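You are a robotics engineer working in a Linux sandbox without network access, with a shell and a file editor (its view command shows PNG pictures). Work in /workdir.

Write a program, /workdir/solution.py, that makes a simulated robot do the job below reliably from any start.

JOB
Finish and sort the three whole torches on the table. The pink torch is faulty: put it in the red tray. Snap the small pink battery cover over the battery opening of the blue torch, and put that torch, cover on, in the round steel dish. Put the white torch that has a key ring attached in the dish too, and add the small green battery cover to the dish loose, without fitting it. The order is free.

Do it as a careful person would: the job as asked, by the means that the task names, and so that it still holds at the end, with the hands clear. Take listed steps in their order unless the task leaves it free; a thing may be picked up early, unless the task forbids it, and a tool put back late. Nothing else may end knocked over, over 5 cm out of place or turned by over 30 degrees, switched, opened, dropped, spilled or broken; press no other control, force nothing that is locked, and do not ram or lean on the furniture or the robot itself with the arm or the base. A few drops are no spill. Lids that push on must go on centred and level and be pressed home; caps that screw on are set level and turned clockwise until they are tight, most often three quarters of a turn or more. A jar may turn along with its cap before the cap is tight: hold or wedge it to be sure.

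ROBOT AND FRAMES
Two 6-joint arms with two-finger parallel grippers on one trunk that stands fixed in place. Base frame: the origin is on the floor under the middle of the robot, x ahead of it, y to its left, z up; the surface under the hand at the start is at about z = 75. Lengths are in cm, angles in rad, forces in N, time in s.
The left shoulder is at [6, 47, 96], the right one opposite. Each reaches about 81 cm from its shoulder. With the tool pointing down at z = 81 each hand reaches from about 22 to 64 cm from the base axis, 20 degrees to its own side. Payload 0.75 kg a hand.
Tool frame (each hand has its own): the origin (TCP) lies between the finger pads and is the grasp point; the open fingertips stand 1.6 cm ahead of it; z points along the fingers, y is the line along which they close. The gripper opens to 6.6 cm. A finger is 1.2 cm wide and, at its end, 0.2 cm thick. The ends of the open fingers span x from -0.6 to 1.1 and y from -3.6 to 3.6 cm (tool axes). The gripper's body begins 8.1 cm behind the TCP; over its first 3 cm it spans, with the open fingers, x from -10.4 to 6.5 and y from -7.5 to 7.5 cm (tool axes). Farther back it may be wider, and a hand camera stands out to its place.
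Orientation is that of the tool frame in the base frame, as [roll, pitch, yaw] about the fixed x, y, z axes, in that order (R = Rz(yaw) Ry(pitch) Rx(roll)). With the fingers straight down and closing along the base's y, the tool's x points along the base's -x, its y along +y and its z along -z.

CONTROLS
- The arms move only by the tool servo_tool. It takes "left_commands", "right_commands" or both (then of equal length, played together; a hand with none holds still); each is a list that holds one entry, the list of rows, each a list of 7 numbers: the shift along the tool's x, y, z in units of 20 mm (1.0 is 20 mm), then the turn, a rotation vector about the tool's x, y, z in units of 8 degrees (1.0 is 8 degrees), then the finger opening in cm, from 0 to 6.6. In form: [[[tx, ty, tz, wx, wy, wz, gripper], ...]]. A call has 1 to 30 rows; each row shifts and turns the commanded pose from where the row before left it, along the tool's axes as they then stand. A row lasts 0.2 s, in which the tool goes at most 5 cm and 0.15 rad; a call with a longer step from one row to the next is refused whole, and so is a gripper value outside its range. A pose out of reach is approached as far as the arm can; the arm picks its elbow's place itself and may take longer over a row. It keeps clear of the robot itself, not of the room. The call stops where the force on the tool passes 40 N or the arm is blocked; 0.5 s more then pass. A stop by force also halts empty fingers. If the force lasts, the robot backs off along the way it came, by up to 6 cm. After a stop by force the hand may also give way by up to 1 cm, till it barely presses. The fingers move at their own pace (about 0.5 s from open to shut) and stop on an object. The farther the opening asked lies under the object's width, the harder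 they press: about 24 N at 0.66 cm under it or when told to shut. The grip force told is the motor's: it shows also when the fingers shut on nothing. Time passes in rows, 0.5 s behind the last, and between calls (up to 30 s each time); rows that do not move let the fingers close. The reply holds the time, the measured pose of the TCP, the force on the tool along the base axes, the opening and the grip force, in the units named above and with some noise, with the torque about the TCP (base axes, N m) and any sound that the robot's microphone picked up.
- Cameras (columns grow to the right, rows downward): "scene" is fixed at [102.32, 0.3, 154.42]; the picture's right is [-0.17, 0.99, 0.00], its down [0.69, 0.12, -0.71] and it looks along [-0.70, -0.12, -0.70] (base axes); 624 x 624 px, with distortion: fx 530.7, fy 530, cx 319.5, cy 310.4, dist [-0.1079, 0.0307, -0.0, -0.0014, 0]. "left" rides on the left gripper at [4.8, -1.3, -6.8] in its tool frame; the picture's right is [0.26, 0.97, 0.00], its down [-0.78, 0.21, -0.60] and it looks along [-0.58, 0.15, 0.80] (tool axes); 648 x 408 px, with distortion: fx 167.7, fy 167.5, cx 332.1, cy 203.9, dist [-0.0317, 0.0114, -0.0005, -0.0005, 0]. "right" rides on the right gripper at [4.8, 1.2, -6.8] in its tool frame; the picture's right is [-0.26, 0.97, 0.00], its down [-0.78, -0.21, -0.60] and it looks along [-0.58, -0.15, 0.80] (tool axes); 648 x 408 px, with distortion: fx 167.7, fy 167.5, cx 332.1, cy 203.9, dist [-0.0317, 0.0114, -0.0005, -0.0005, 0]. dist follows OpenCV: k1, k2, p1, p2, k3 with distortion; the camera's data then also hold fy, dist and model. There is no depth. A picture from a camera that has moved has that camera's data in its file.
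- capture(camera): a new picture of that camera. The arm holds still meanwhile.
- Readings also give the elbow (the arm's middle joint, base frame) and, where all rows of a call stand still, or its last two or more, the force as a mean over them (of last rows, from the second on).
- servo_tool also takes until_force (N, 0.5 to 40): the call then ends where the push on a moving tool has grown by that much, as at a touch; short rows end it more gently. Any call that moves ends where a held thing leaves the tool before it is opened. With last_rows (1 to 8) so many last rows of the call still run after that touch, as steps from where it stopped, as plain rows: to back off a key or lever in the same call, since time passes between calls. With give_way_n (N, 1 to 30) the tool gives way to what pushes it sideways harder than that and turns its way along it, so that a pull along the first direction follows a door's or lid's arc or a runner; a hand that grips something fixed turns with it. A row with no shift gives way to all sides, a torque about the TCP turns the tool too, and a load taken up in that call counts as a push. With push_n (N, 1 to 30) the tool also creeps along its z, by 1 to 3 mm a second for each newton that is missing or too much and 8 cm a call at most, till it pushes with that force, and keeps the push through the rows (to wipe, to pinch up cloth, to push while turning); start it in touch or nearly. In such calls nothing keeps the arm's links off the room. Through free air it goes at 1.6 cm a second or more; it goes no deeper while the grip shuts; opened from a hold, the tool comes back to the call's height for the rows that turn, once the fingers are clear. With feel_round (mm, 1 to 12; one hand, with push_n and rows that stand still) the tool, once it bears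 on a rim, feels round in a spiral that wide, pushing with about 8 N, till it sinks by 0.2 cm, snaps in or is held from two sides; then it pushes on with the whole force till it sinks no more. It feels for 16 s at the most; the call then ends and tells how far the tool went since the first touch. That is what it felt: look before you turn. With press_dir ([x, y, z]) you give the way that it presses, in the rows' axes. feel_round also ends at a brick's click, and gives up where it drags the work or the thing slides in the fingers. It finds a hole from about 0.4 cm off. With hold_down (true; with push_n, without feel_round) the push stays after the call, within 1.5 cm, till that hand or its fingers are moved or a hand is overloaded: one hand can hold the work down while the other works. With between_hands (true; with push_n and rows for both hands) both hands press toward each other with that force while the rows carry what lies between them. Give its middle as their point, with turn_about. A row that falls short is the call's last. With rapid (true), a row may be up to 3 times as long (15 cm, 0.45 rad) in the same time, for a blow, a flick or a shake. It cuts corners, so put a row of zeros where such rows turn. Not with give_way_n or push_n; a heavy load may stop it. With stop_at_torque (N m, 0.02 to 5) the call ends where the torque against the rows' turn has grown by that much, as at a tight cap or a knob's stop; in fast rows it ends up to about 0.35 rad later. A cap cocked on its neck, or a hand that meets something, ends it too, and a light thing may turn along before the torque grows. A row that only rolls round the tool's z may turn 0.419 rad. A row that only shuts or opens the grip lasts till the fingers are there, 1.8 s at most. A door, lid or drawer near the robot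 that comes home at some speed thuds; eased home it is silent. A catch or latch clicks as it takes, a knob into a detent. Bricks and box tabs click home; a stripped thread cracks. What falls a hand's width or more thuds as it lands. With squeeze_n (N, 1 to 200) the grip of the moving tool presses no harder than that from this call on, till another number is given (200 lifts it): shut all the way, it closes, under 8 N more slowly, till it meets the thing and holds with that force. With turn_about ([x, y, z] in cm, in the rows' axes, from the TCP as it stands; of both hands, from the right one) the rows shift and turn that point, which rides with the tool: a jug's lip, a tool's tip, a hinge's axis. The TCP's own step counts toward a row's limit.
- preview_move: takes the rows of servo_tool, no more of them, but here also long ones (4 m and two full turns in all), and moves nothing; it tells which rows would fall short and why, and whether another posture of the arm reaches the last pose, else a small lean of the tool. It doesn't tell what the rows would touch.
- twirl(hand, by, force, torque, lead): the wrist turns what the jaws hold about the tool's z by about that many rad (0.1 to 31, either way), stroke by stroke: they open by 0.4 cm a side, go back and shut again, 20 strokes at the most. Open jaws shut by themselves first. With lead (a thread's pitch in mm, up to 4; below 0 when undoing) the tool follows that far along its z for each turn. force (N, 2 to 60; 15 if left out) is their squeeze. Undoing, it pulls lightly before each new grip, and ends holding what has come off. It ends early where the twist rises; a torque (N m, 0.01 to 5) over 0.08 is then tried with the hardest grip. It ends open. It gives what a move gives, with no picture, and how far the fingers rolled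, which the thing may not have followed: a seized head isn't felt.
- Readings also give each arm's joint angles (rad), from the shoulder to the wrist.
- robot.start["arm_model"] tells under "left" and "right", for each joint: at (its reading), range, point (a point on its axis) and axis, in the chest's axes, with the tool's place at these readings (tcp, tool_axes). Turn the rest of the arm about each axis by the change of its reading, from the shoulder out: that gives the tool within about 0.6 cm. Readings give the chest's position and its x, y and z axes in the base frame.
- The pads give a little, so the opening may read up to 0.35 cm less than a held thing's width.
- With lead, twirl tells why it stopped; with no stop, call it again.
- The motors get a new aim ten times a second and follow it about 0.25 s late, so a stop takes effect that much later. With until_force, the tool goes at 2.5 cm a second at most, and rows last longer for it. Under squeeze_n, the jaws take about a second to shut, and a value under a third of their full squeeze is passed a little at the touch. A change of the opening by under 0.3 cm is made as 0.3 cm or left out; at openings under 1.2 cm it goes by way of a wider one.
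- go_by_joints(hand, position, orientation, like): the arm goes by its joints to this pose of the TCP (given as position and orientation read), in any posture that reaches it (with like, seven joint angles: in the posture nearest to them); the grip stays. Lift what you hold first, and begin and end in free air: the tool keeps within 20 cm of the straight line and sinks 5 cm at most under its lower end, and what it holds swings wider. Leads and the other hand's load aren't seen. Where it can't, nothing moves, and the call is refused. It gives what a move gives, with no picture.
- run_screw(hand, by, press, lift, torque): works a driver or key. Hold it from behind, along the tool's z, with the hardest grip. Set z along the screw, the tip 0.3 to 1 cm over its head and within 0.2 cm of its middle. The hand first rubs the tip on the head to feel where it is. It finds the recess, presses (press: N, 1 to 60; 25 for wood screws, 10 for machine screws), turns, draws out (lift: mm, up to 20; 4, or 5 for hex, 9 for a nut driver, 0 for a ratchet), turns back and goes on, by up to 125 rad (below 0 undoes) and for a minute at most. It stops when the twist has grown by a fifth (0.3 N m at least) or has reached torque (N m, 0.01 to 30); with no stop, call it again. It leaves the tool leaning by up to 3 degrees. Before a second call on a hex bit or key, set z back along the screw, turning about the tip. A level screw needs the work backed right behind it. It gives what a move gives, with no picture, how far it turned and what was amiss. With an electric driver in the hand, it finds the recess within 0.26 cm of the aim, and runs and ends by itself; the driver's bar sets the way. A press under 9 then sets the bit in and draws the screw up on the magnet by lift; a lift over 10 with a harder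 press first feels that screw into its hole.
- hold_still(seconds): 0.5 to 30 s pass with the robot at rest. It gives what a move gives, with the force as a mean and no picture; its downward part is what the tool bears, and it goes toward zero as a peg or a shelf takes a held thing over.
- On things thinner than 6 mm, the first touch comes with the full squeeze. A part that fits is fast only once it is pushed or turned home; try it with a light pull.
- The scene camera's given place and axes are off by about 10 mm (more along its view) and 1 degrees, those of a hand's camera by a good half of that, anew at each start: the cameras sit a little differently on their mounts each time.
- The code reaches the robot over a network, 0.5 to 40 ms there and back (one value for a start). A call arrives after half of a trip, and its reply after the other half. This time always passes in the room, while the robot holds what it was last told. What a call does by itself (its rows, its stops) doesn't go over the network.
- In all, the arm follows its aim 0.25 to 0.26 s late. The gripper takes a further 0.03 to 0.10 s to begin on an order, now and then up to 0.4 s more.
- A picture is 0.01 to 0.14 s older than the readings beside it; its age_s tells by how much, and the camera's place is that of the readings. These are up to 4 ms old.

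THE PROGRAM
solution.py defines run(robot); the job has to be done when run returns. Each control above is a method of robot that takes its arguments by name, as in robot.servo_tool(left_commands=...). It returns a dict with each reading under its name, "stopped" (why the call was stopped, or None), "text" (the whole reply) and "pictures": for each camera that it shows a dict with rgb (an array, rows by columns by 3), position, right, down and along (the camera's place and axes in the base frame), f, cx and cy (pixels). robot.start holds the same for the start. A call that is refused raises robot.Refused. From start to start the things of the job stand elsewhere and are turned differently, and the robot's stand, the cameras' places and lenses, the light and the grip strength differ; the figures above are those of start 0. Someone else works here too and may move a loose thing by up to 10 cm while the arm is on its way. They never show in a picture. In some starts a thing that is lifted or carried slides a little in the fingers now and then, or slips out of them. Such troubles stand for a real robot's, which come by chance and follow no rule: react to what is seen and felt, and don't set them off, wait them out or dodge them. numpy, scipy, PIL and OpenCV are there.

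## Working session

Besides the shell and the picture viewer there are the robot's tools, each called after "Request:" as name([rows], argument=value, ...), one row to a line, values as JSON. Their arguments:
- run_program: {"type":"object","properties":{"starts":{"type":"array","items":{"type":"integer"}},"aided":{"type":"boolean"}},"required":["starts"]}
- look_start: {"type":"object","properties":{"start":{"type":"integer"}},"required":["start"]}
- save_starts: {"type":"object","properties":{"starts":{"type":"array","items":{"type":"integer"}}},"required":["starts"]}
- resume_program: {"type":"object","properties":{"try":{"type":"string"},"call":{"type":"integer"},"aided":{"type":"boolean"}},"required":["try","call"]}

Start 0 reads:
clock: 0.0
left_position: [33.24, 12.35, 104.18]
left_orientation: [3.133, -0.005, 3.14]
left_force: [-0.2, 0.1, 0.5]
left_wrist_torque: [0.0, 0.03, -0.01]
left_opening: 6.6
left_grasp_force: 0.1
left_joint angles: [0.904, 0.291, 0.0, 1.241, 0.0, 1.62, 0.902]
left_elbow: [14.8, 35.72, 122.99]
right_position: [39.62, -46.95, 103.66]
right_orientation: [-3.14, -0.007, 3.142]
right_force: [-0.4, 0.4, 0.2]
right_wrist_torque: [0.02, 0.05, 0.0]
right_opening: 6.6
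right_grasp_force: 0.1
right_joint angles: [0.002, -0.068, 0.0, 1.73, -0.002, 1.489, 0.002]
right_elbow: [9.91, -47.02, 126.3]
chest position: [0.0, 0.0, 96.01]
chest axes: [[1.0, 0.0, 0.0], [0.0, 1.0, 0.0], [0.0, 0.0, 1.0]]
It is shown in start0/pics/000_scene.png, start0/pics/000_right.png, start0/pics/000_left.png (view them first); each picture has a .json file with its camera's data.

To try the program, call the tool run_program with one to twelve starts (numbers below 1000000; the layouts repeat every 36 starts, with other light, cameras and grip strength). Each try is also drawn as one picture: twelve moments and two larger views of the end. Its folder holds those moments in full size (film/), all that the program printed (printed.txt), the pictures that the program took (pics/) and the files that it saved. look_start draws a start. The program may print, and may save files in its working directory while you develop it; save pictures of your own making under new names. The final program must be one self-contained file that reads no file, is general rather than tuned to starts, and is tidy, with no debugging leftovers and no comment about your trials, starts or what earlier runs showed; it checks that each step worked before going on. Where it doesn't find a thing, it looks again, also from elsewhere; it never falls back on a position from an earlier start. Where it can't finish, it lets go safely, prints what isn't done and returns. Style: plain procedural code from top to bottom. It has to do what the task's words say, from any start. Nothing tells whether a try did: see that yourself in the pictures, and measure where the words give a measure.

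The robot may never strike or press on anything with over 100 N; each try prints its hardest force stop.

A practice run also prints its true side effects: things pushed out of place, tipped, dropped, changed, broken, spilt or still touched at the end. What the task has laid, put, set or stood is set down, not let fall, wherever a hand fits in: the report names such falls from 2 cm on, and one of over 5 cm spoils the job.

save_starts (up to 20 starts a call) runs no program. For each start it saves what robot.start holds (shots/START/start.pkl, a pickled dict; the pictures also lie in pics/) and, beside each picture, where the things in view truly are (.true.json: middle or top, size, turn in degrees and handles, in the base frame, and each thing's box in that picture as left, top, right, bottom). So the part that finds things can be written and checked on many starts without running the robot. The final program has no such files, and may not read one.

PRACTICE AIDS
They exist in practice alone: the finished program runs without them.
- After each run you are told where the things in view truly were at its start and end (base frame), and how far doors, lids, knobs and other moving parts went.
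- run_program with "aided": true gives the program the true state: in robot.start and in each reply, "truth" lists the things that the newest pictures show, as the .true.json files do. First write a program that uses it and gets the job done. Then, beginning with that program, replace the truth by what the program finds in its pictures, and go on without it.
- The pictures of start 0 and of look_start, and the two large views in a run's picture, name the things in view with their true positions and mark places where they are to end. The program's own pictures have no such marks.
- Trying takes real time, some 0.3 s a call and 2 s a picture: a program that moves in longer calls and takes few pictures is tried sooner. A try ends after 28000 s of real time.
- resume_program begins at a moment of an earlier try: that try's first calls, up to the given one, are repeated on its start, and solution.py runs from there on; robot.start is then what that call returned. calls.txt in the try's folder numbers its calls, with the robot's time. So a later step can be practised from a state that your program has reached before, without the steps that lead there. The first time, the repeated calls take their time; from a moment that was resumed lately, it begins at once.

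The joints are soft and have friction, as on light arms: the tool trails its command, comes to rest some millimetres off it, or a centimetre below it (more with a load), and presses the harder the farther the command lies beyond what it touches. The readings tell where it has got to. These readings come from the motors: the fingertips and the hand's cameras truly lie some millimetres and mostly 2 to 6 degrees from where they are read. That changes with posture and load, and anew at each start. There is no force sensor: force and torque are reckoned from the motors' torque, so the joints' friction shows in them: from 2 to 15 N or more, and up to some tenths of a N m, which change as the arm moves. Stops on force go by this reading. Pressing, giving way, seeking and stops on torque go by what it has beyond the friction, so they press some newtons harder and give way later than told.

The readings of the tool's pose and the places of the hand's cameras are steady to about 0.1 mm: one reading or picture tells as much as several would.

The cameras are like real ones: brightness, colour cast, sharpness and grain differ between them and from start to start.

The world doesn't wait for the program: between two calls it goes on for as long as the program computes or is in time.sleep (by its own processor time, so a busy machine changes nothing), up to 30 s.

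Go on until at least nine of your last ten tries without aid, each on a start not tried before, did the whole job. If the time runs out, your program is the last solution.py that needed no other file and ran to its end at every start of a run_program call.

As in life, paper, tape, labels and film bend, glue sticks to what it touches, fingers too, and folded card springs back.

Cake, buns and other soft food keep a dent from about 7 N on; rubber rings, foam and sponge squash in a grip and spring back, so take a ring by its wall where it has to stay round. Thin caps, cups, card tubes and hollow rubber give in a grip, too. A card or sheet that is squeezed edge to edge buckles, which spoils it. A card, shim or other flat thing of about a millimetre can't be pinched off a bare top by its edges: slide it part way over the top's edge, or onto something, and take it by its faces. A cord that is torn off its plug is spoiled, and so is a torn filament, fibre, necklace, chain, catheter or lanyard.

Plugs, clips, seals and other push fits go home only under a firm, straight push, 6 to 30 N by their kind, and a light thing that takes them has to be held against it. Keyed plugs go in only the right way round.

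```bash
cd /workdir; ls -laR . | head -50; for f in start0/pics/*.json; do echo $f; cat $f; echo; done; nproc; free -g; python3 -V; pip list 2>/dev/null
```

```text
.:
total 16
drwxr-xr-x  4 agent agent 4096 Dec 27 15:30 .
drwxr-xr-x 22 root  root  4096 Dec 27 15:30 ..
drwxr-xr-x  2 agent agent 4096 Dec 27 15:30 pics
drwxr-xr-x  3 agent agent 4096 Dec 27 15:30 start0

./pics:
total 8
drwxr-xr-x 2 agent agent 4096 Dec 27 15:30 .
drwxr-xr-x 4 agent agent 4096 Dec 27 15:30 ..

./start0:
total 12
drwxr-xr-x 3 agent agent 4096 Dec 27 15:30 .
drwxr-xr-x 4 agent agent 4096 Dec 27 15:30 ..
drwxr-xr-x 2 agent agent 4096 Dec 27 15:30 pics

./start0/pics:
total 1432
drwxr-xr-x 2 agent agent   4096 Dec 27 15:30 .
drwxr-xr-x 3 agent agent   4096 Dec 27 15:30 ..
-rw-r--r-- 1 agent agent    276 Jan  1  1970 000_left.json
-rw-r--r-- 1 agent agent 382943 Jan  1  1970 000_left.png
-rw-r--r-- 1 agent agent    276 Jan  1  1970 000_right.json
-rw-r--r-- 1 agent agent 388125 Jan  1  1970 000_right.png
-rw-r--r-- 1 agent agent    271 Jan  1  1970 000_scene.json
-rw-r--r-- 1 agent agent 668812 Jan  1  1970 000_scene.png
start0/pics/000_left.json
{"position": [28.55, 11.07, 110.98], "right": [-0.2532, 0.9674, 0.0107], "down": [0.7797, 0.1975, 0.5941], "along": [0.5726, 0.1589, -0.8043], "f": 167.7, "cx": 332.1, "cy": 203.9, "fy": 167.5, "dist": [-0.0317, 0.0114, -0.0005, -0.0005, 0], "model": "radial", "age_s": 0.115}
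start0/pics/000_right.json
{"position": [34.89, -45.7, 110.52], "right": [0.257, 0.9664, -0.0021], "down": [0.7794, -0.206, 0.5917], "along": [0.5713, -0.1537, -0.8062], "f": 167.7, "cx": 332.1, "cy": 203.9, "fy": 167.5, "dist": [-0.0317, 0.0114, -0.0005, -0.0005, 0], "model": "radial", "age_s": 0.124}
start0/pics/000_scene.json
{"position": [102.32, 0.3, 154.42], "right": [-0.1668, 0.986, 0.0], "down": [0.6941, 0.1174, -0.7103], "along": [-0.7003, -0.1185, -0.7039], "f": 530.7, "cx": 319.5, "cy": 310.4, "fy": 530.0, "dist": [-0.1079, 0.0307, -0.0, -0.0014, 0], "model": "radial", "age_s": 0.133}
2
               total        used        free      shared  buff/cache   available
Mem:               3           0           3           0           0           3
Swap:              0           0           0
Python 3.13.15
```

View /workdir/start0/pics/000_scene.png

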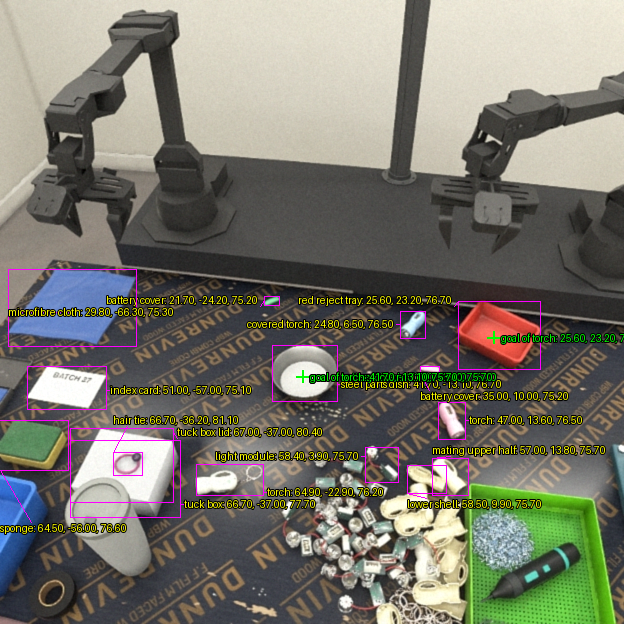

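View /workdir/start0/pics/000_right.png

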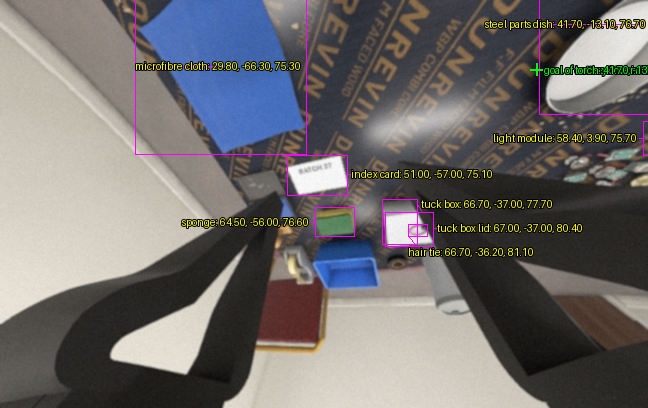

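View /workdir/start0/pics/000_left.png

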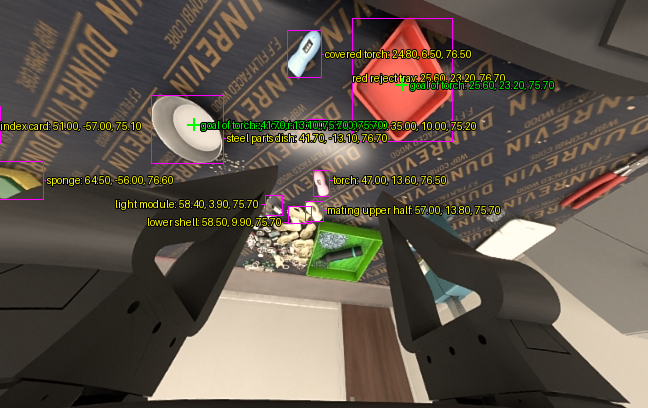

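Request:
save_starts(starts=[0,1,2,3,4,5,6,7,8,9,10,11,12,13,14,15,16,17,18,19])

```text
shots/0: start.pkl, pics/000_scene.true.json, pics/000_right.true.json, pics/000_left.true.json
shots/1: start.pkl, pics/000_scene.true.json, pics/000_right.true.json, pics/000_left.true.json
shots/2: start.pkl, pics/000_scene.true.json, pics/000_right.true.json, pics/000_left.true.json
shots/3: start.pkl, pics/000_scene.true.json, pics/000_right.true.json, pics/000_left.true.json
shots/4: start.pkl, pics/000_scene.true.json, pics/000_right.true.json, pics/000_left.true.json
shots/5: start.pkl, pics/000_scene.true.json, pics/000_right.true.json, pics/000_left.true.json
shots/6: start.pkl, pics/000_scene.true.json, pics/000_right.true.json, pics/000_left.true.json
shots/7: start.pkl, pics/000_scene.true.json, pics/000_right.true.json, pics/000_left.true.json
shots/8: start.pkl, pics/000_scene.true.json, pics/000_right.true.json, pics/000_left.true.json
shots/9: start.pkl, pics/000_scene.true.json, pics/000_right.true.json, pics/000_left.true.json
shots/10: start.pkl, pics/000_scene.true.json, pics/000_right.true.json, pics/000_left.true.json
shots/11: start.pkl, pics/000_scene.true.json, pics/000_right.true.json, pics/000_left.true.json
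shots/12: start.pkl, pics/000_scene.true.json, pics/000_right.true.json, pics/000_left.true.json
shots/13: start.pkl, pics/000_scene.true.json, pics/000_right.true.json, pics/000_left.true.json
shots/14: start.pkl, pics/000_scene.true.json, pics/000_right.true.json, pics/000_left.true.json
shots/15: start.pkl, pics/000_scene.true.json, pics/000_right.true.json, pics/000_left.true.json
shots/16: start.pkl, pics/000_scene.true.json, pics/000_right.true.json, pics/000_left.true.json
shots/17: start.pkl, pics/000_scene.true.json, pics/000_right.true.json, pics/000_left.true.json
shots/18: start.pkl, pics/000_scene.true.json, pics/000_right.true.json, pics/000_left.true.json
shots/19: start.pkl, pics/000_scene.true.json, pics/000_right.true.json, pics/000_left.true.json
```

```bash
cd /workdir; ls -R shots | head -40; python3 -c "
import numpy, scipy, cv2, PIL; print(numpy.__version__, scipy.__version__, cv2.__version__, PIL.__version__)"; python3 -c "import matplotlib; print(matplotlib.__version__)"; python3 -c "import torch"; python3 -c "import sklearn"; which gcc g++ cc; cat shots/0/pics/*scene*.true.json
```

```text
shots:
0
1
10
11
12
13
14
15
16
17
18
19
2
3
4
5
6
7
8
9

shots/0:
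pics
start.pkl

shots/0/pics:
000_left.json
000_left.png
000_left.true.json
000_right.json
000_right.png
000_right.true.json
000_scene.json
000_scene.png
000_scene.true.json

shots/1:
pics
start.pkl
2.3.5 1.16.1 4.12.0 12.3.0
{"time_s": 0.0, "things": [{"name": "torch", "centre": [47.0, 13.6, 76.5], "size": [6.3, 2.6, 3.2], "yaw": 27.0, "tilt": 7, "foot_top_z": [74.5, 78.5], "box": [438, 402, 465, 439]}, {"name": "red reject tray", "centre": [25.6, 23.2, 76.7], "size": [11.0, 13.0, 3.5], "yaw": 152.0, "tilt": 0, "foot_top_z": [75.0, 78.5], "box": [458, 301, 540, 369]}, {"name": "covered torch", "centre": [24.8, 6.5, 76.5], "size": [6.3, 2.6, 3.2], "yaw": -31.0, "tilt": 7, "foot_top_z": [74.5, 78.4], "box": [400, 311, 425, 338]}, {"name": "steel parts dish", "centre": [41.7, -13.1, 76.7], "size": [12.0, 11.7, 3.3], "yaw": -73.0, "tilt": 0, "foot_top_z": [75.0, 78.3], "box": [272, 345, 337, 401]}, {"name": "battery cover", "centre": [21.7, -24.2, 75.2], "size": [3.6, 1.3, 0.5], "yaw": 134.0, "tilt": 0, "foot_top_z": [75.0, 75.5], "box": [264, 296, 279, 305]}, {"name": "torch", "centre": [64.9, -22.9, 76.2], "size": [6.3, 2.6, 3.2], "yaw": -69.0, "tilt": 100, "foot_top_z": [74.5, 77.9], "box": [196, 464, 263, 495]}, {"name": "battery cover", "centre": [35.0, 10.0, 75.2], "size": [3.6, 1.3, 0.5], "yaw": 90.0, "tilt": 0, "foot_top_z": [75.0, 75.5], "box": [420, 366, 439, 373]}, {"name": "index card", "centre": [51.0, -57.0, 75.1], "size": [12.7, 7.6, 0.2], "yaw": 90.0, "tilt": 0, "foot_top_z": [75.0, 75.2], "box": [27, 366, 106, 409]}, {"name": "microfibre cloth", "centre": [29.8, -66.3, 75.3], "corners": [[19.5, -56.5, 75.3], [20.0, -76.9, 75.4], [40.6, -76.5, 75.3], [40.1, -56.1, 75.3]], "top_z": 75.4, "own_corners": [[40.6, -76.5, 75.3], [40.1, -56.1, 75.3], [19.5, -56.5,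 75.3], [20.0, -76.9, 75.4]], "lies_open": 1.0, "box": [8, 269, 136, 346]}, {"name": "hair tie", "centre": [66.7, -36.2, 81.1], "size": [4.5, 3.9, 1.3], "yaw": 90.0, "tilt": 0, "foot_top_z": [80.4, 81.7], "box": [113, 452, 142, 475]}, {"name": "mating upper half", "centre": [57.0, 13.8, 75.7], "size": [6.3, 3.2, 1.3], "yaw": 41.0, "tilt": 0, "foot_top_z": [75.0, 76.3], "box": [432, 458, 468, 495]}, {"name": "tuck box lid", "centre": [67.0, -37.0, 80.4], "handles": [[71.9, -37.0, 80.4]], "moves": "turns", "axis": [0.0, -1.0, 0.0], "pivot": [61.4, -37.0, 80.4], "now": -0.0, "shut_open": [0.0, 150.0], "box": [70, 428, 173, 502]}, {"name": "sponge", "centre": [64.5, -56.0, 76.6], "corners": [[61.5, -51.5, 75.3], [61.5, -60.5, 75.3], [67.5, -60.5, 75.3], [67.5, -51.5, 77.9]], "top_z": 78.2, "box": [-5, 420, 68, 470]}, {"name": "lower shell", "centre": [58.5, 9.9, 75.7], "size": [6.3, 3.2, 1.5], "yaw": 71.0, "tilt": 24, "foot_top_z": [74.3, 77.1], "box": [407, 465, 446, 493]}, {"name": "light module", "centre": [58.4, 3.9, 75.7], "size": [3.0, 1.6, 1.1], "yaw": -131.0, "tilt": 102, "foot_top_z": [74.8, 76.6], "box": [365, 447, 398, 482]}, {"name": "tuck box", "centre": [66.7, -37.0, 77.7], "size": [12.5, 10.5, 5.4], "yaw": 90.0, "tilt": 0, "foot_top_z": [75.0, 80.3], "box": [70, 440, 180, 517]}]}Traceback (most recent call last):
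  File "<string>", line 1, in <module>
    import matplotlib; print(matplotlib.__version__)
    ^^^^^^^^^^^^^^^^^
ModuleNotFoundError: No module named 'matplotlib'
Traceback (most recent call last):
  File "<string>", line 1, in <module>
    import torch
ModuleNotFoundError: No module named 'torch'
Traceback (most recent call last):
  File "<string>", line 1, in <module>
    import sklearn
ModuleNotFoundError: No module named 'sklearn'
which: no gcc in (/usr/local/sbin:/usr/local/bin:/usr/sbin:/usr/bin:/sbin:/bin)
which: no g++ in (/usr/local/sbin:/usr/local/bin:/usr/sbin:/usr/bin:/sbin:/bin)
which: no cc in (/usr/local/sbin:/usr/local/bin:/usr/sbin:/usr/bin:/sbin:/bin)
```

Request:
save_starts(starts=[20,21,22,23,24,25,26,27,28,29,30,31,32,33,34,35])

```text
shots/20: start.pkl, pics/000_scene.true.json, pics/000_right.true.json, pics/000_left.true.json
shots/21: start.pkl, pics/000_scene.true.json, pics/000_right.true.json, pics/000_left.true.json
shots/22: start.pkl, pics/000_scene.true.json, pics/000_right.true.json, pics/000_left.true.json
shots/23: start.pkl, pics/000_scene.true.json, pics/000_right.true.json, pics/000_left.true.json
shots/24: start.pkl, pics/000_scene.true.json, pics/000_right.true.json, pics/000_left.true.json
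shots/25: start.pkl, pics/000_scene.true.json, pics/000_right.true.json, pics/000_left.true.json
shots/26: start.pkl, pics/000_scene.true.json, pics/000_right.true.json, pics/000_left.true.json
shots/27: start.pkl, pics/000_scene.true.json, pics/000_right.true.json, pics/000_left.true.json
shots/28: start.pkl, pics/000_scene.true.json, pics/000_right.true.json, pics/000_left.true.json
shots/29: start.pkl, pics/000_scene.true.json, pics/000_right.true.json, pics/000_left.true.json
shots/30: start.pkl, pics/000_scene.true.json, pics/000_right.true.json, pics/000_left.true.json
shots/31: start.pkl, pics/000_scene.true.json, pics/000_right.true.json, pics/000_left.true.json
shots/32: start.pkl, pics/000_scene.true.json, pics/000_right.true.json, pics/000_left.true.json
shots/33: start.pkl, pics/000_scene.true.json, pics/000_right.true.json, pics/000_left.true.json
shots/34: start.pkl, pics/000_scene.true.json, pics/000_right.true.json, pics/000_left.true.json
shots/35: start.pkl, pics/000_scene.true.json, pics/000_right.true.json, pics/000_left.true.json
```

```bash
cd /workdir; mkdir -p tmp; cat > tmp/a.py <<'E'
import pickle, json, numpy as np, cv2
s=pickle.load(open('shots/0/start.pkl','rb'))
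for k,v in s.items():
    if k=='pictures':
        for c,p in v.items():
            print(c,{a:(b if a!='rgb' else b.shape) for a,b in p.items()})
    else: print(k,':',v)
ims=[cv2.imread(f'shots/{i}/pics/000_scene.png') for i in range(6)]
cv2.imwrite('tmp/m.png',np.vstack([np.hstack(ims[:3]),np.hstack(ims[3:])]))
E
python3 tmp/a.py
```

```text
stopped : None
text : clock: 0.0
left_position: [33.24, 12.35, 104.18]
left_orientation: [3.133, -0.005, 3.14]
left_force: [-0.2, 0.1, 0.5]
left_wrist_torque: [0.0, 0.03, -0.01]
left_opening: 6.6
left_grasp_force: 0.1
left_joint angles: [0.904, 0.291, 0.0, 1.241, 0.0, 1.62, 0.902]
left_elbow: [14.8, 35.72, 122.99]
right_position: [39.62, -46.95, 103.66]
right_orientation: [-3.14, -0.007, 3.142]
right_force: [-0.4, 0.4, 0.2]
right_wrist_torque: [0.02, 0.05, 0.0]
right_opening: 6.6
right_grasp_force: 0.1
right_joint angles: [0.002, -0.068, 0.0, 1.73, -0.002, 1.489, 0.002]
right_elbow: [9.91, -47.02, 126.3]
chest position: [0.0, 0.0, 96.01]
chest axes: [[1.0, 0.0, 0.0], [0.0, 1.0, 0.0], [0.0, 0.0, 1.0]]
clock : 0.0
left_position : [33.24, 12.35, 104.18]
left_orientation : [3.133, -0.005, 3.14]
left_force : [-0.2, 0.1, 0.5]
left_wrist_torque : [0.0, 0.03, -0.01]
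left_opening : 6.6
left_grasp_force : 0.1
left_joint angles : [0.904, 0.291, 0.0, 1.241, 0.0, 1.62, 0.902]
left_elbow : [14.8, 35.72, 122.99]
right_position : [39.62, -46.95, 103.66]
right_orientation : [-3.14, -0.007, 3.142]
right_force : [-0.4, 0.4, 0.2]
right_wrist_torque : [0.02, 0.05, 0.0]
right_opening : 6.6
right_grasp_force : 0.1
right_joint angles : [0.002, -0.068, 0.0, 1.73, -0.002, 1.489, 0.002]
right_elbow : [9.91, -47.02, 126.3]
chest position : [0.0, 0.0, 96.01]
chest axes : [[1.0, 0.0, 0.0], [0.0, 1.0, 0.0], [0.0, 0.0, 1.0]]
scene {'position': array([102.32,   0.3 , 154.42]), 'right': array([-0.1668,  0.986 ,  0.    ]), 'down': array([ 0.6941,  0.1174, -0.7103]), 'along': array([-0.7003, -0.1185, -0.7039]), 'f': 530.7, 'cx': 319.5, 'cy': 310.4, 'fy': 530.0, 'dist': array([-0.1079,  0.0307, -0.    , -0.0014,  0.    ]), 'model': 'radial', 'age_s': 0.133, 'rgb': (624, 624, 3)}
right {'position': array([ 34.89, -45.7 , 110.52]), 'right': array([ 0.257 ,  0.9664, -0.0021]), 'down': array([ 0.7794, -0.206 ,  0.5917]), 'along': array([ 0.5713, -0.1537, -0.8062]), 'f': 167.7, 'cx': 332.1, 'cy': 203.9, 'fy': 167.5, 'dist': array([-0.0317,  0.0114, -0.0005, -0.0005,  0.    ]), 'model': 'radial', 'age_s': 0.124, 'rgb': (408, 648, 3)}
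left {'position': array([ 28.55,  11.07, 110.98]), 'right': array([-0.2532,  0.9674,  0.0107]), 'down': array([0.7797, 0.1975, 0.5941]), 'along': array([ 0.5726,  0.1589, -0.8043]), 'f': 167.7, 'cx': 332.1, 'cy': 203.9, 'fy': 167.5, 'dist': array([-0.0317,  0.0114, -0.0005, -0.0005,  0.    ]), 'model': 'radial', 'age_s': 0.115, 'rgb': (408, 648, 3)}
arm_model : {'left': {'at': [0.9046, 0.29112, 0.00017, 1.24145, -0.00017, 1.62001, 0.90251], 'range': [[-3.05433, 3.05433], [-1.81514, 1.22173], [0.0, 0.0], [0.03491, 3.10669], [-3.05433, 3.05433], [-1.8326, 2.19911], [-3.05433, 3.05433]], 'point': [[6.0, 47.0, -4.8], [6.0, 47.0, 0.0], [6.0, 47.0, 0.0], [14.85, 35.75, 27.03], [27.2, 20.03, 27.79], [33.37, 12.18, 28.18], [33.3, 12.27, 17.7]], 'axis': [[0.0, 0.0, -1.0], [0.7862, 0.618, 0.0], [0.0, 0.0, 0.0], [0.7862, 0.618, 0.0], [-0.6175, 0.7856, -0.0383], [0.7862, 0.618, 0.0002], [0.0066, -0.0087, 0.9999]], 'slides': [False, False, False, False, False, False, False], 'tcp': [33.25, 12.35, 8.2], 'tool_axes': [[-1.0, 0.0012, 0.0058], [0.0013, 1.0, 0.0087], [-0.0058, 0.0087, -0.9999]]}, 'right': {'at': [0.00209, -0.06877, 0.0, 1.72945, -0.00122, 1.48842, 0.00087], 'range': [[-3.05433, 3.05433], [-1.81514, 1.22173], [0.0, 0.0], [0.03491, 3.10669], [-3.05433, 3.05433], [-1.8326, 2.19911], [-3.05433, 3.05433]], 'point': [[6.0, -47.0, -4.81], [6.0, -47.0, 0.0], [6.0, -47.0, 0.0], [9.88, -46.99, 30.34], [29.8, -46.95, 28.54], [39.76, -46.93, 27.65], [39.68, -46.94, 17.17]], 'axis': [[0.0, 0.0, 1.0], [-0.0022, 1.0, 0.0], [0.0, 0.0, 0.0], [-0.0022, 1.0, 0.0], [0.996, 0.0022, -0.0897], [-0.0023, 1.0, -0.0012], [-0.0075, -0.0012, -1.0]], 'slides': [False, False, False, False, False, False, False], 'tcp': [39.62, -46.95, 7.67], 'tool_axes': [[-1.0, -0.0005, 0.0067], [-0.0006, 1.0, -0.0012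], [-0.0067, -0.0012, -1.0]]}}
```

View /workdir/tmp/m.png

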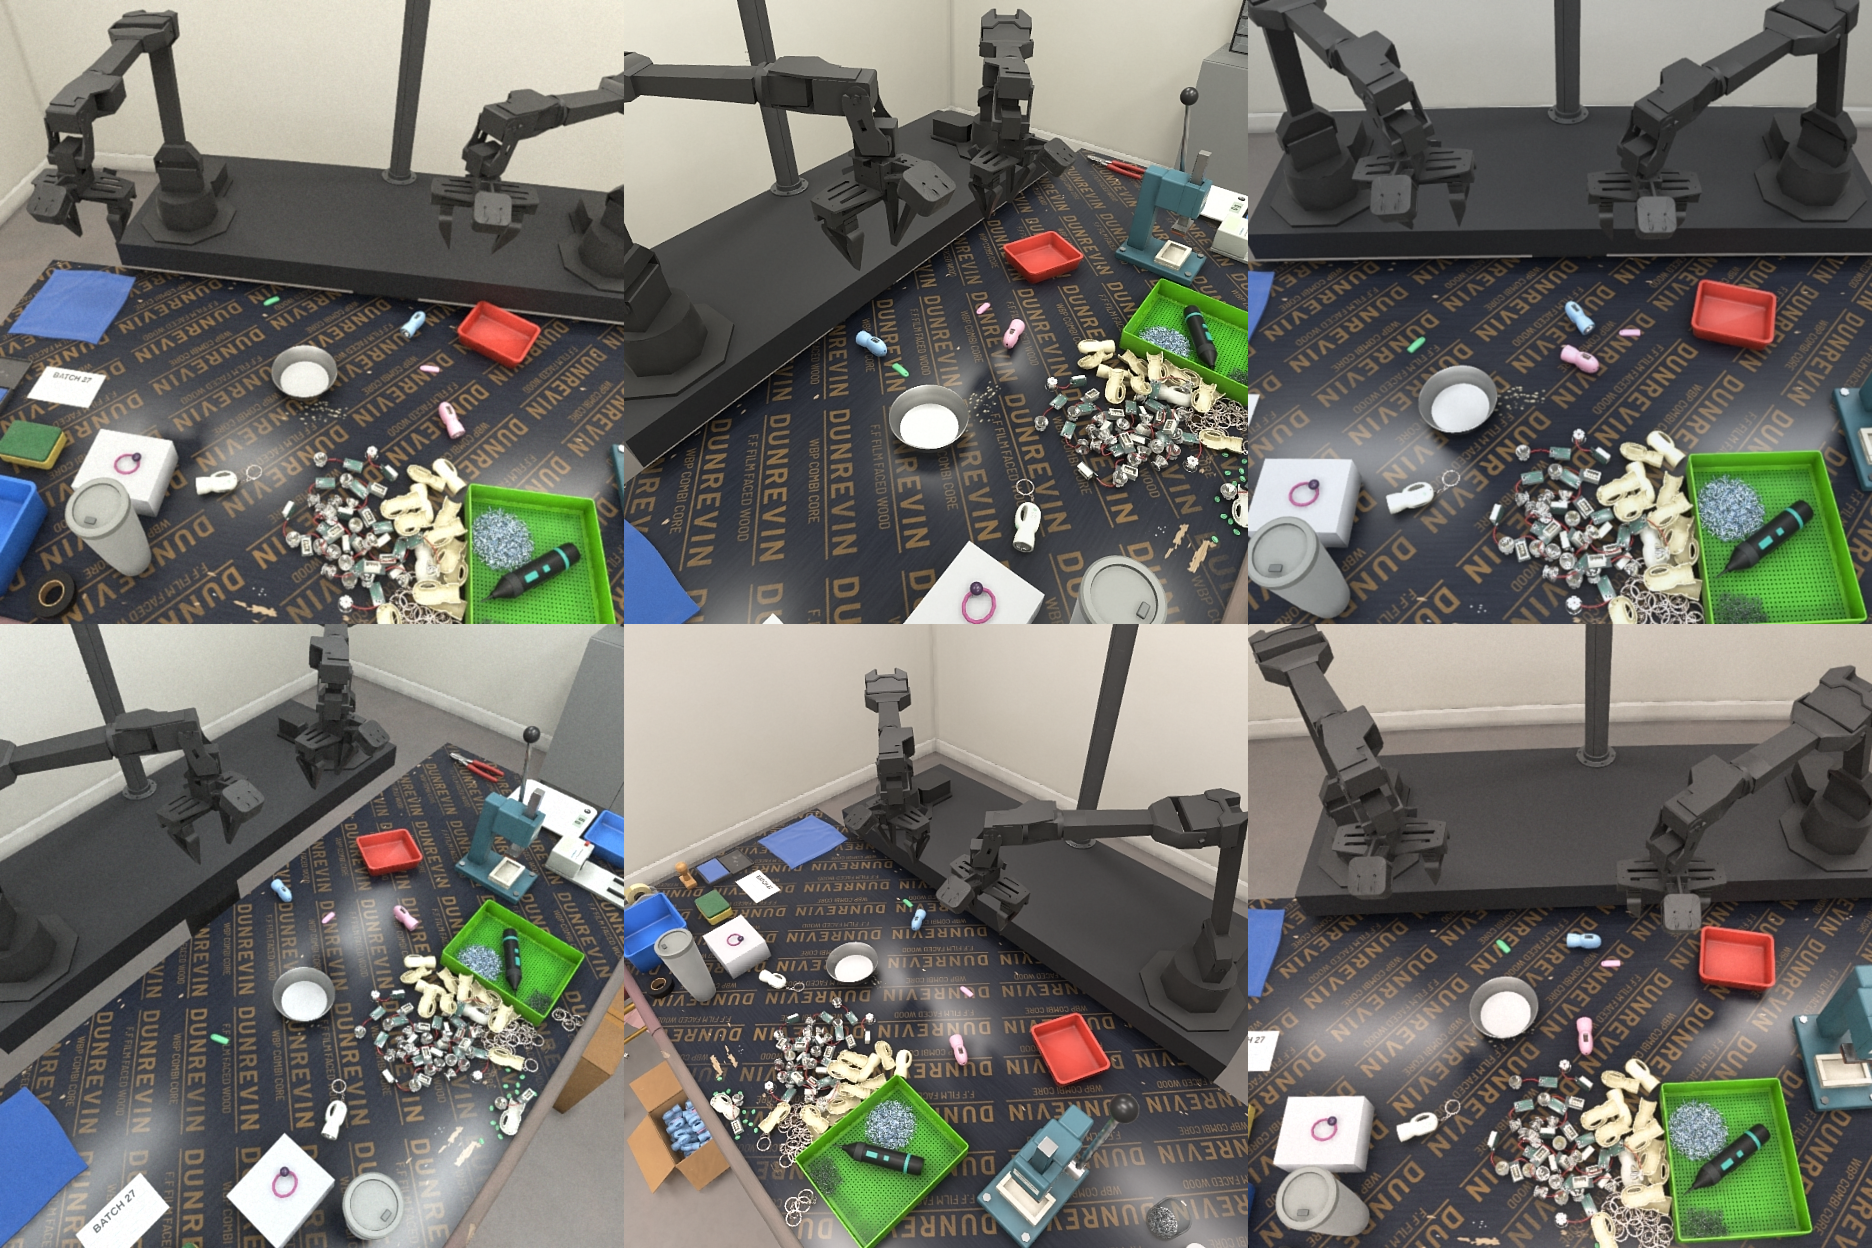

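```bash
cd /workdir; cat > tmp/a.py <<'E'
import pickle, json, numpy as np, cv2
for i in range(36):
    s=pickle.load(open(f'shots/{i}/start.pkl','rb'))
    T={}
    for c in ['scene','left','right']:
        for t in json.load(open(f'shots/{i}/pics/000_{c}.true.json'))['things']:
            if 'centre' in t: T[(t['name'],tuple(t['centre']))]=t
    o=[]
    for nm in ['covered torch','torch','battery cover','steel parts dish','red reject tray','tuck box']:
        for (n,c),t in sorted(T.items()):
            if n==nm: o.append(f"{n[:3]}({c[0]:.0f},{c[1]:.0f}"+(f",{t.get('yaw'):.0f},t{t.get('tilt')})" if nm in('covered torch','torch','battery cover') else ')'))
    p=s['pictures']['scene']
    print(i,' '.join(o), 'cam',p['position'].round(0),p['f'], 'L',np.round(s['left_position']),'R',np.round(s['right_position']), s['chest position'][2], s['arm_model']['left']['point'][0][:2])
E
python3 tmp/a.py
```

```text
0 cov(25,6,-31,t7) tor(47,14,27,t7) tor(65,-23,-69,t100) bat(22,-24,134,t0) bat(35,10,90,t0) ste(42,-13) red(26,23) tuc(67,-37) cam [102.   0. 154.] 530.7 L [ 33.  12. 104.] R [ 40. -47. 104.] 96.01 [6.0, 47.0]
1 cov(26,-21,177,t7) tor(44,-4,104,t7) tor(65,-33,-69,t100) bat(33,-22,172,t0) bat(35,0,90,t0) ste(44,-28) red(37,20) cam [ 78. -67. 144.] 524.8 L [35.  2. 97.] R [ 36. -26. 104.] 96.0 [6.0, 47.0]
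2 cov(32,1,34,t7) tor(42,2,-125,t7) tor(65,-23,-69,t100) bat(35,10,90,t0) bat(37,-26,-37,t0) ste(50,-18) red(33,28) cam [ 99.  -1. 157.] 617.8 L [34.  9. 97.] R [ 37. -19. 102.] 95.99 [6.0, 47.0]
3 cov(28,3,164,t7) tor(53,15,-9,t7) tor(70,-28,-69,t100) bat(40,5,90,t0) bat(44,-31,20,t0) ste(50,-14) red(38,29) cam [ 84. -46. 159.] 489.8 L [ 33.  14. 104.] R [ 32. -15. 106.] 95.99 [6.0, 47.0]
4 cov(29,-13,-148,t7) tor(47,20,-119,t7) tor(65,-23,-69,t100) bat(25,-21,85,t0) bat(35,10,90,t0) ste(49,-13) red(32,36) cam [ 81.  53. 162.] 474.1 L [33. 13. 99.] R [ 33. -12. 101.] 96.0 [6.0, 47.0]
5 cov(26,-5,-99,t7) tor(46,-6,-179,t7) tor(60,-33,-69,t100) bat(25,-20,40,t0) bat(30,0,90,t0) ste(40,-20) red(31,23) cam [ 86.  -8. 167.] 574.0 L [35.  7. 97.] R [ 33. -31. 104.] 96.01 [6.0, 47.0]
6 cov(27,1,-16,t7) tor(42,-2,-31,t7) tor(65,-33,-69,t100) bat(35,0,90,t0) bat(38,-18,-100,t0) ste(50,-25) red(40,25) cam [110. -35. 139.] 594.7 L [34. 10. 97.] R [ 34. -25. 108.] 95.99 [6.0, 47.0]
7 cov(26,-19,4,t7) tor(40,-1,-109,t7) tor(60,-28,-69,t100) bat(30,5,90,t0) bat(33,-28,-134,t0) ste(38,-17) red(26,26) tuc(62,-42) cam [ 94. -81. 179.] 753.2 L [ 29.   2. 104.] R [ 40. -47. 103.] 96.0 [6.0, 47.0]
8 cov(23,-1,20,t7) tor(42,8,111,t7) tor(60,-28,-69,t100) bat(30,-38,2,t0) bat(30,5,90,t0) ste(40,-10) red(35,32) cam [ 76. -44. 158.] 520.5 L [ 34.   9. 103.] R [ 31. -18. 106.] 96.01 [6.0, 47.0]
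9 cov(37,-17,109,t7) tor(44,10,60,t7) tor(65,-28,-69,t100) bat(27,-25,-110,t0) bat(35,5,90,t0) ste(50,-19) red(38,25) cam [107.  -7. 151.] 600.3 L [ 33.  11. 100.] R [ 31. -17. 106.] 95.98 [6.0, 47.0]
10 cov(40,4,-76,t7) tor(49,17,-113,t7) tor(65,-23,-69,t100) bat(26,-8,-135,t0) bat(35,10,90,t0) ste(44,-8) red(28,13) cam [107. -12. 141.] 600.7 L [ 32.  16. 107.] R [ 34. -11. 105.] 96.01 [6.0, 47.0]
11 cov(26,-10,-133,t7) tor(47,3,-101,t7) tor(70,-28,-69,t100) bat(32,-14,-76,t0) bat(40,5,90,t0) ste(49,-26) red(42,31) cam [108.  46. 140.] 476.8 L [ 27.  10. 108.] R [ 36. -21. 101.] 95.99 [6.0, 47.0]
12 cov(42,-4,96,t7) tor(54,12,139,t7) tor(70,-28,-69,t100) bat(26,-19,7,t0) bat(40,5,90,t0) ste(48,-19) red(29,20) cam [ 97.  -8. 178.] 533.3 L [35. 69. 96.] R [ 37. -19. 102.] 96.0 [6.0, 47.0]
13 cov(33,-16,-13,t7) tor(42,-3,-134,t7) tor(65,-33,-69,t100) bat(24,-31,-31,t0) bat(35,0,90,t0) ste(49,-15) red(39,28) cam [ 97. -21. 162.] 561.7 L [35.  6. 97.] R [ 34. -25. 110.] 96.0 [6.0, 47.0]
14 cov(34,-16,40,t7) tor(49,-4,-32,t7) tor(65,-28,-69,t100) bat(24,-27,141,t0) bat(35,5,90,t0) ste(47,-22) red(31,27) cam [ 97.  36. 153.] 465.7 L [ 35.   6. 101.] R [ 30. -19. 110.] 96.0 [6.0, 47.0]
15 cov(31,5,97,t7) tor(42,2,109,t7) tor(65,-33,-69,t100) bat(24,-23,97,t0) bat(35,0,90,t0) ste(44,-29) red(32,19) cam [ 87.  35. 157.] 467.8 L [ 29.   4. 105.] R [ 35. -30. 104.] 95.98 [6.0, 47.0]
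16 cov(29,-7,-95,t7) tor(47,18,156,t7) tor(65,-23,-69,t100) bat(28,-16,111,t0) bat(35,10,90,t0) ste(50,-19) red(29,30) cam [ 86.  60. 146.] 482.7 L [39. 16. 97.] R [ 32. -16. 105.] 96.02 [6.0, 47.0]
17 cov(37,-14,164,t7) tor(50,-1,118,t7) tor(70,-28,-69,t100) bat(30,-27,56,t0) bat(40,5,90,t0) ste(54,-17) red(41,33) cam [117.  39. 191.] 634.5 L [ 29.   5. 105.] R [ 32. -16. 110.] 96.0 [6.0, 47.0]
18 cov(24,-11,133,t7) tor(45,-0,-176,t7) tor(60,-28,-69,t100) bat(28,-39,177,t0) bat(30,5,90,t0) ste(46,-21) red(33,17) cam [ 72. -43. 162.] 511.7 L [ 35.   7. 103.] R [ 37. -29. 107.] 96.01 [6.0, 47.0]
19 cov(30,0,-176,t7) tor(50,20,142,t7) tor(70,-18,-69,t100) bat(30,-26,31,t0) bat(40,15,90,t0) ste(48,0) red(32,26) cam [ 90.  54. 145.] 493.7 L [ 32.  15. 105.] R [ 26. -12. 107.] 96.01 [6.0, 47.0]
20 cov(28,9,-117,t7) tor(47,9,-85,t7) tor(65,-23,-69,t100) bat(23,-12,-124,t0) bat(35,10,90,t0) ste(46,-7) red(37,23) cam [100. -35. 142.] 579.9 L [ 27.  11. 107.] R [ 32. -14. 103.] 96.0 [6.0, 47.0]
21 cov(33,-0,-17,t7) tor(44,5,-120,t7) tor(65,-23,-69,t100) bat(25,-10,-69,t0) bat(35,10,90,t0) ste(51,-16) red(37,29) cam [ 99. -16. 156.] 568.1 L [41. 19. 97.] R [ 27. -10. 106.] 96.01 [6.0, 47.0]
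22 cov(36,-5,169,t7) tor(47,-4,25,t7) tor(65,-33,-69,t100) bat(35,0,90,t0) bat(39,-31,-151,t0) ste(47,-18) red(41,12) tuc(67,-47) cam [ 79.  41. 152.] 500.0 L [ 35.   8. 101.] R [ 45. -32. 101.] 95.99 [6.0, 47.0]
23 cov(28,-0,-85,t7) tor(49,-1,-50,t7) tor(65,-28,-69,t100) bat(33,-30,88,t0) bat(35,5,90,t0) ste(45,-22) red(35,32) tuc(67,-42) cam [ 94.  28. 163.] 472.6 L [ 34.   8. 100.] R [ 43. -29. 100.] 96.01 [6.0, 47.0]
24 cov(32,14,-159,t7) tor(45,-4,-79,t7) tor(60,-23,-69,t100) bat(25,-8,147,t0) bat(30,10,90,t0) ste(40,-19) red(27,33) cam [103.  21. 149.] 529.8 L [ 28.   9. 107.] R [ 33. -13. 105.] 96.01 [6.0, 47.0]
25 cov(35,-8,-167,t7) tor(45,1,-107,t7) tor(60,-28,-69,t100) bat(30,5,90,t0) bat(33,-24,2,t0) ste(46,-24) red(35,28) tuc(62,-42) cam [ 89.  -4. 165.] 570.1 L [ 34.  11. 100.] R [ 41. -31. 104.] 96.0 [6.0, 47.0]
26 cov(28,2,34,t7) tor(53,3,104,t7) tor(70,-28,-69,t100) bat(31,-19,-162,t0) bat(40,5,90,t0) ste(53,-13) red(36,26) tuc(72,-42) cam [ 65.  61. 158.] 488.7 L [ 27.  10. 107.] R [ 42. -28. 100.] 96.03 [6.0, 47.0]
27 cov(28,-8,-154,t7) tor(54,-7,109,t7) tor(70,-28,-69,t100) bat(31,-24,174,t0) bat(40,5,90,t0) ste(55,-27) red(38,31) cam [108. -34. 146.] 554.3 L [ 35.   5. 102.] R [ 39. -32. 103.] 96.01 [6.0, 47.0]
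28 cov(27,-12,-134,t7) tor(43,10,-87,t7) tor(65,-28,-69,t100) bat(33,-23,-170,t0) bat(35,5,90,t0) ste(47,-9) red(32,28) cam [ 96. -37. 151.] 549.0 L [34.  9. 99.] R [ 32. -16. 107.] 96.0 [6.0, 47.0]
29 cov(22,-18,171,t7) tor(40,4,139,t7) tor(60,-33,-69,t100) bat(30,0,90,t0) bat(31,-17,5,t0) ste(48,-27) red(31,28) tuc(62,-47) cam [ 81.  52. 150.] 447.1 L [ 29.   2. 105.] R [ 40. -47. 104.] 95.99 [6.0, 47.0]
30 cov(22,-3,-102,t7) tor(48,2,-122,t7) tor(65,-23,-69,t100) bat(35,10,90,t0) bat(39,-32,-164,t0) ste(44,-18) red(38,38) cam [ 79.  43. 165.] 444.2 L [ 34.   9. 104.] R [ 27. -11. 107.] 96.01 [6.0, 47.0]
31 cov(21,-11,-27,t7) tor(40,-6,-86,t7) tor(60,-33,-69,t100) bat(26,-41,28,t0) bat(30,0,90,t0) ste(43,-30) red(32,15) tuc(62,-47) cam [106.  -4. 149.] 551.0 L [ 35.   3. 102.] R [ 40. -47. 101.] 96.0 [6.0, 47.0]
32 cov(24,-16,-108,t7) tor(44,5,70,t7) tor(65,-33,-69,t100) bat(30,-39,-106,t0) bat(35,0,90,t0) ste(44,-21) red(28,4) cam [ 98.  -6. 154.] 625.2 L [35. -1. 97.] R [ 44. -35. 105.] 96.01 [6.0, 47.0]
33 cov(26,-1,85,t7) tor(46,-4,47,t7) tor(60,-28,-69,t100) bat(28,-16,165,t0) bat(30,5,90,t0) ste(44,-20) red(32,24) cam [ 81. -34. 161.] 505.0 L [ 28.   7. 106.] R [ 31. -17. 110.] 96.0 [6.0, 47.0]
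34 cov(30,-5,18,t7) tor(50,-2,-87,t7) tor(70,-28,-69,t100) bat(35,-14,51,t0) bat(40,5,90,t0) ste(52,-18) red(27,15) cam [108.  -4. 150.] 633.9 L [ 34.  11. 102.] R [ 31. -17. 105.] 96.01 [6.0, 47.0]
35 cov(27,3,49,t7) tor(42,2,-162,t7) tor(65,-23,-69,t100) bat(30,-32,134,t0) bat(35,10,90,t0) ste(46,-22) red(31,26) cam [102.  63. 177.] 645.3 L [34.  9. 97.] R [ 37. -19. 102.] 96.0 [6.0, 47.0]
```

```bash
cd /workdir; cat > tmp/a.py <<'E'
import pickle, json, numpy as np, cv2
rows=[]
for nm,idx in [('covered torch',0),('pink',0),('white',0),('pc',0),('gc',0)]:
    cand=[]
    for i in range(36):
        for c in ['scene','left','right']:
            for t in json.load(open(f'shots/{i}/pics/000_{c}.true.json'))['things']:
                n=t['name']
                if n=='torch': n='white' if t['tilt']>50 else 'pink'
                if n=='battery cover': n='pc' if t['centre'][1]>-3 and t['yaw']==90 else 'gc'
                if n==nm:
                    b=t['box']; W,H=(624,624) if c=='scene' else (648,408)
                    if b[0]>10 and b[1]>10 and b[2]<W-10 and b[3]<H-10:
                        cand.append(((b[2]-b[0])**2+(b[3]-b[1])**2,i,c,b))
    cand.sort(reverse=True)
    r=[]
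    for _,i,c,b in cand[:6]:
        im=cv2.imread(f'shots/{i}/pics/000_{c}.png')
        cx,cy=(b[0]+b[2])/2,(b[1]+b[3])/2; s=max(b[2]-b[0],b[3]-b[1])*1.3
        k=280/s
        M=np.array([[k,0,140-k*cx],[0,k,140-k*cy]])
        o=cv2.warpAffine(im,M,(280,280),flags=cv2.INTER_CUBIC)
        cv2.putText(o,f'{i}{c}',(2,14),0,0.5,(0,255,255),1)
        r.append(o)
    rows.append(np.hstack(r))
cv2.imwrite('tmp/m.png',np.vstack(rows))
E
python3 tmp/a.py
```

```text
Traceback (most recent call last):
  File "/workdir/tmp/a.py", line 12, in <module>
    b=t['box']; W,H=(624,624) if c=='scene' else (648,408)
      ~^^^^^^^
KeyError: 'box'
```

View /workdir/tmp/m.png

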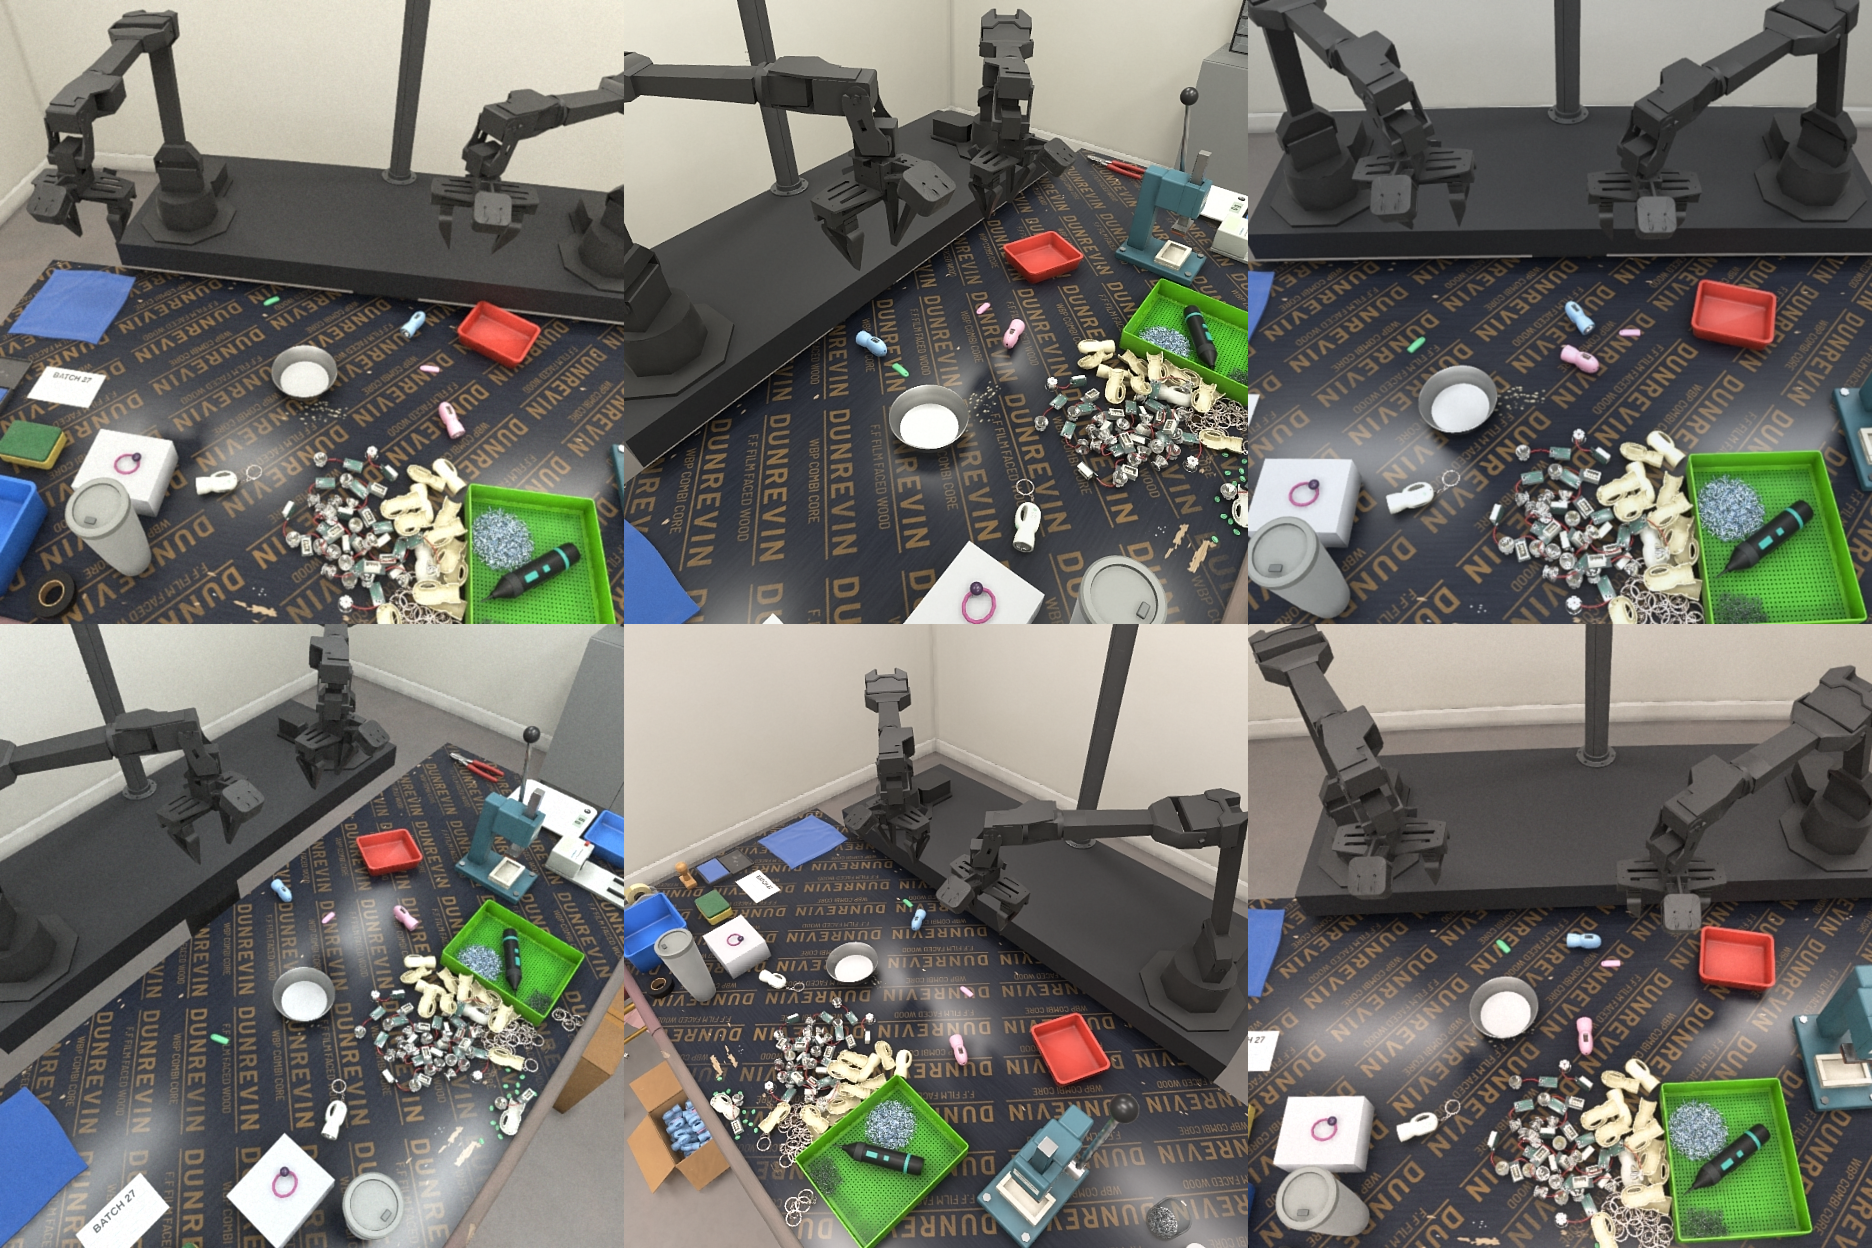

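```bash
cd /workdir; sed -i "s/if n==nm:/if n==nm and 'box' in t:/" tmp/a.py; python3 tmp/a.py
```

```text
(no output)
```

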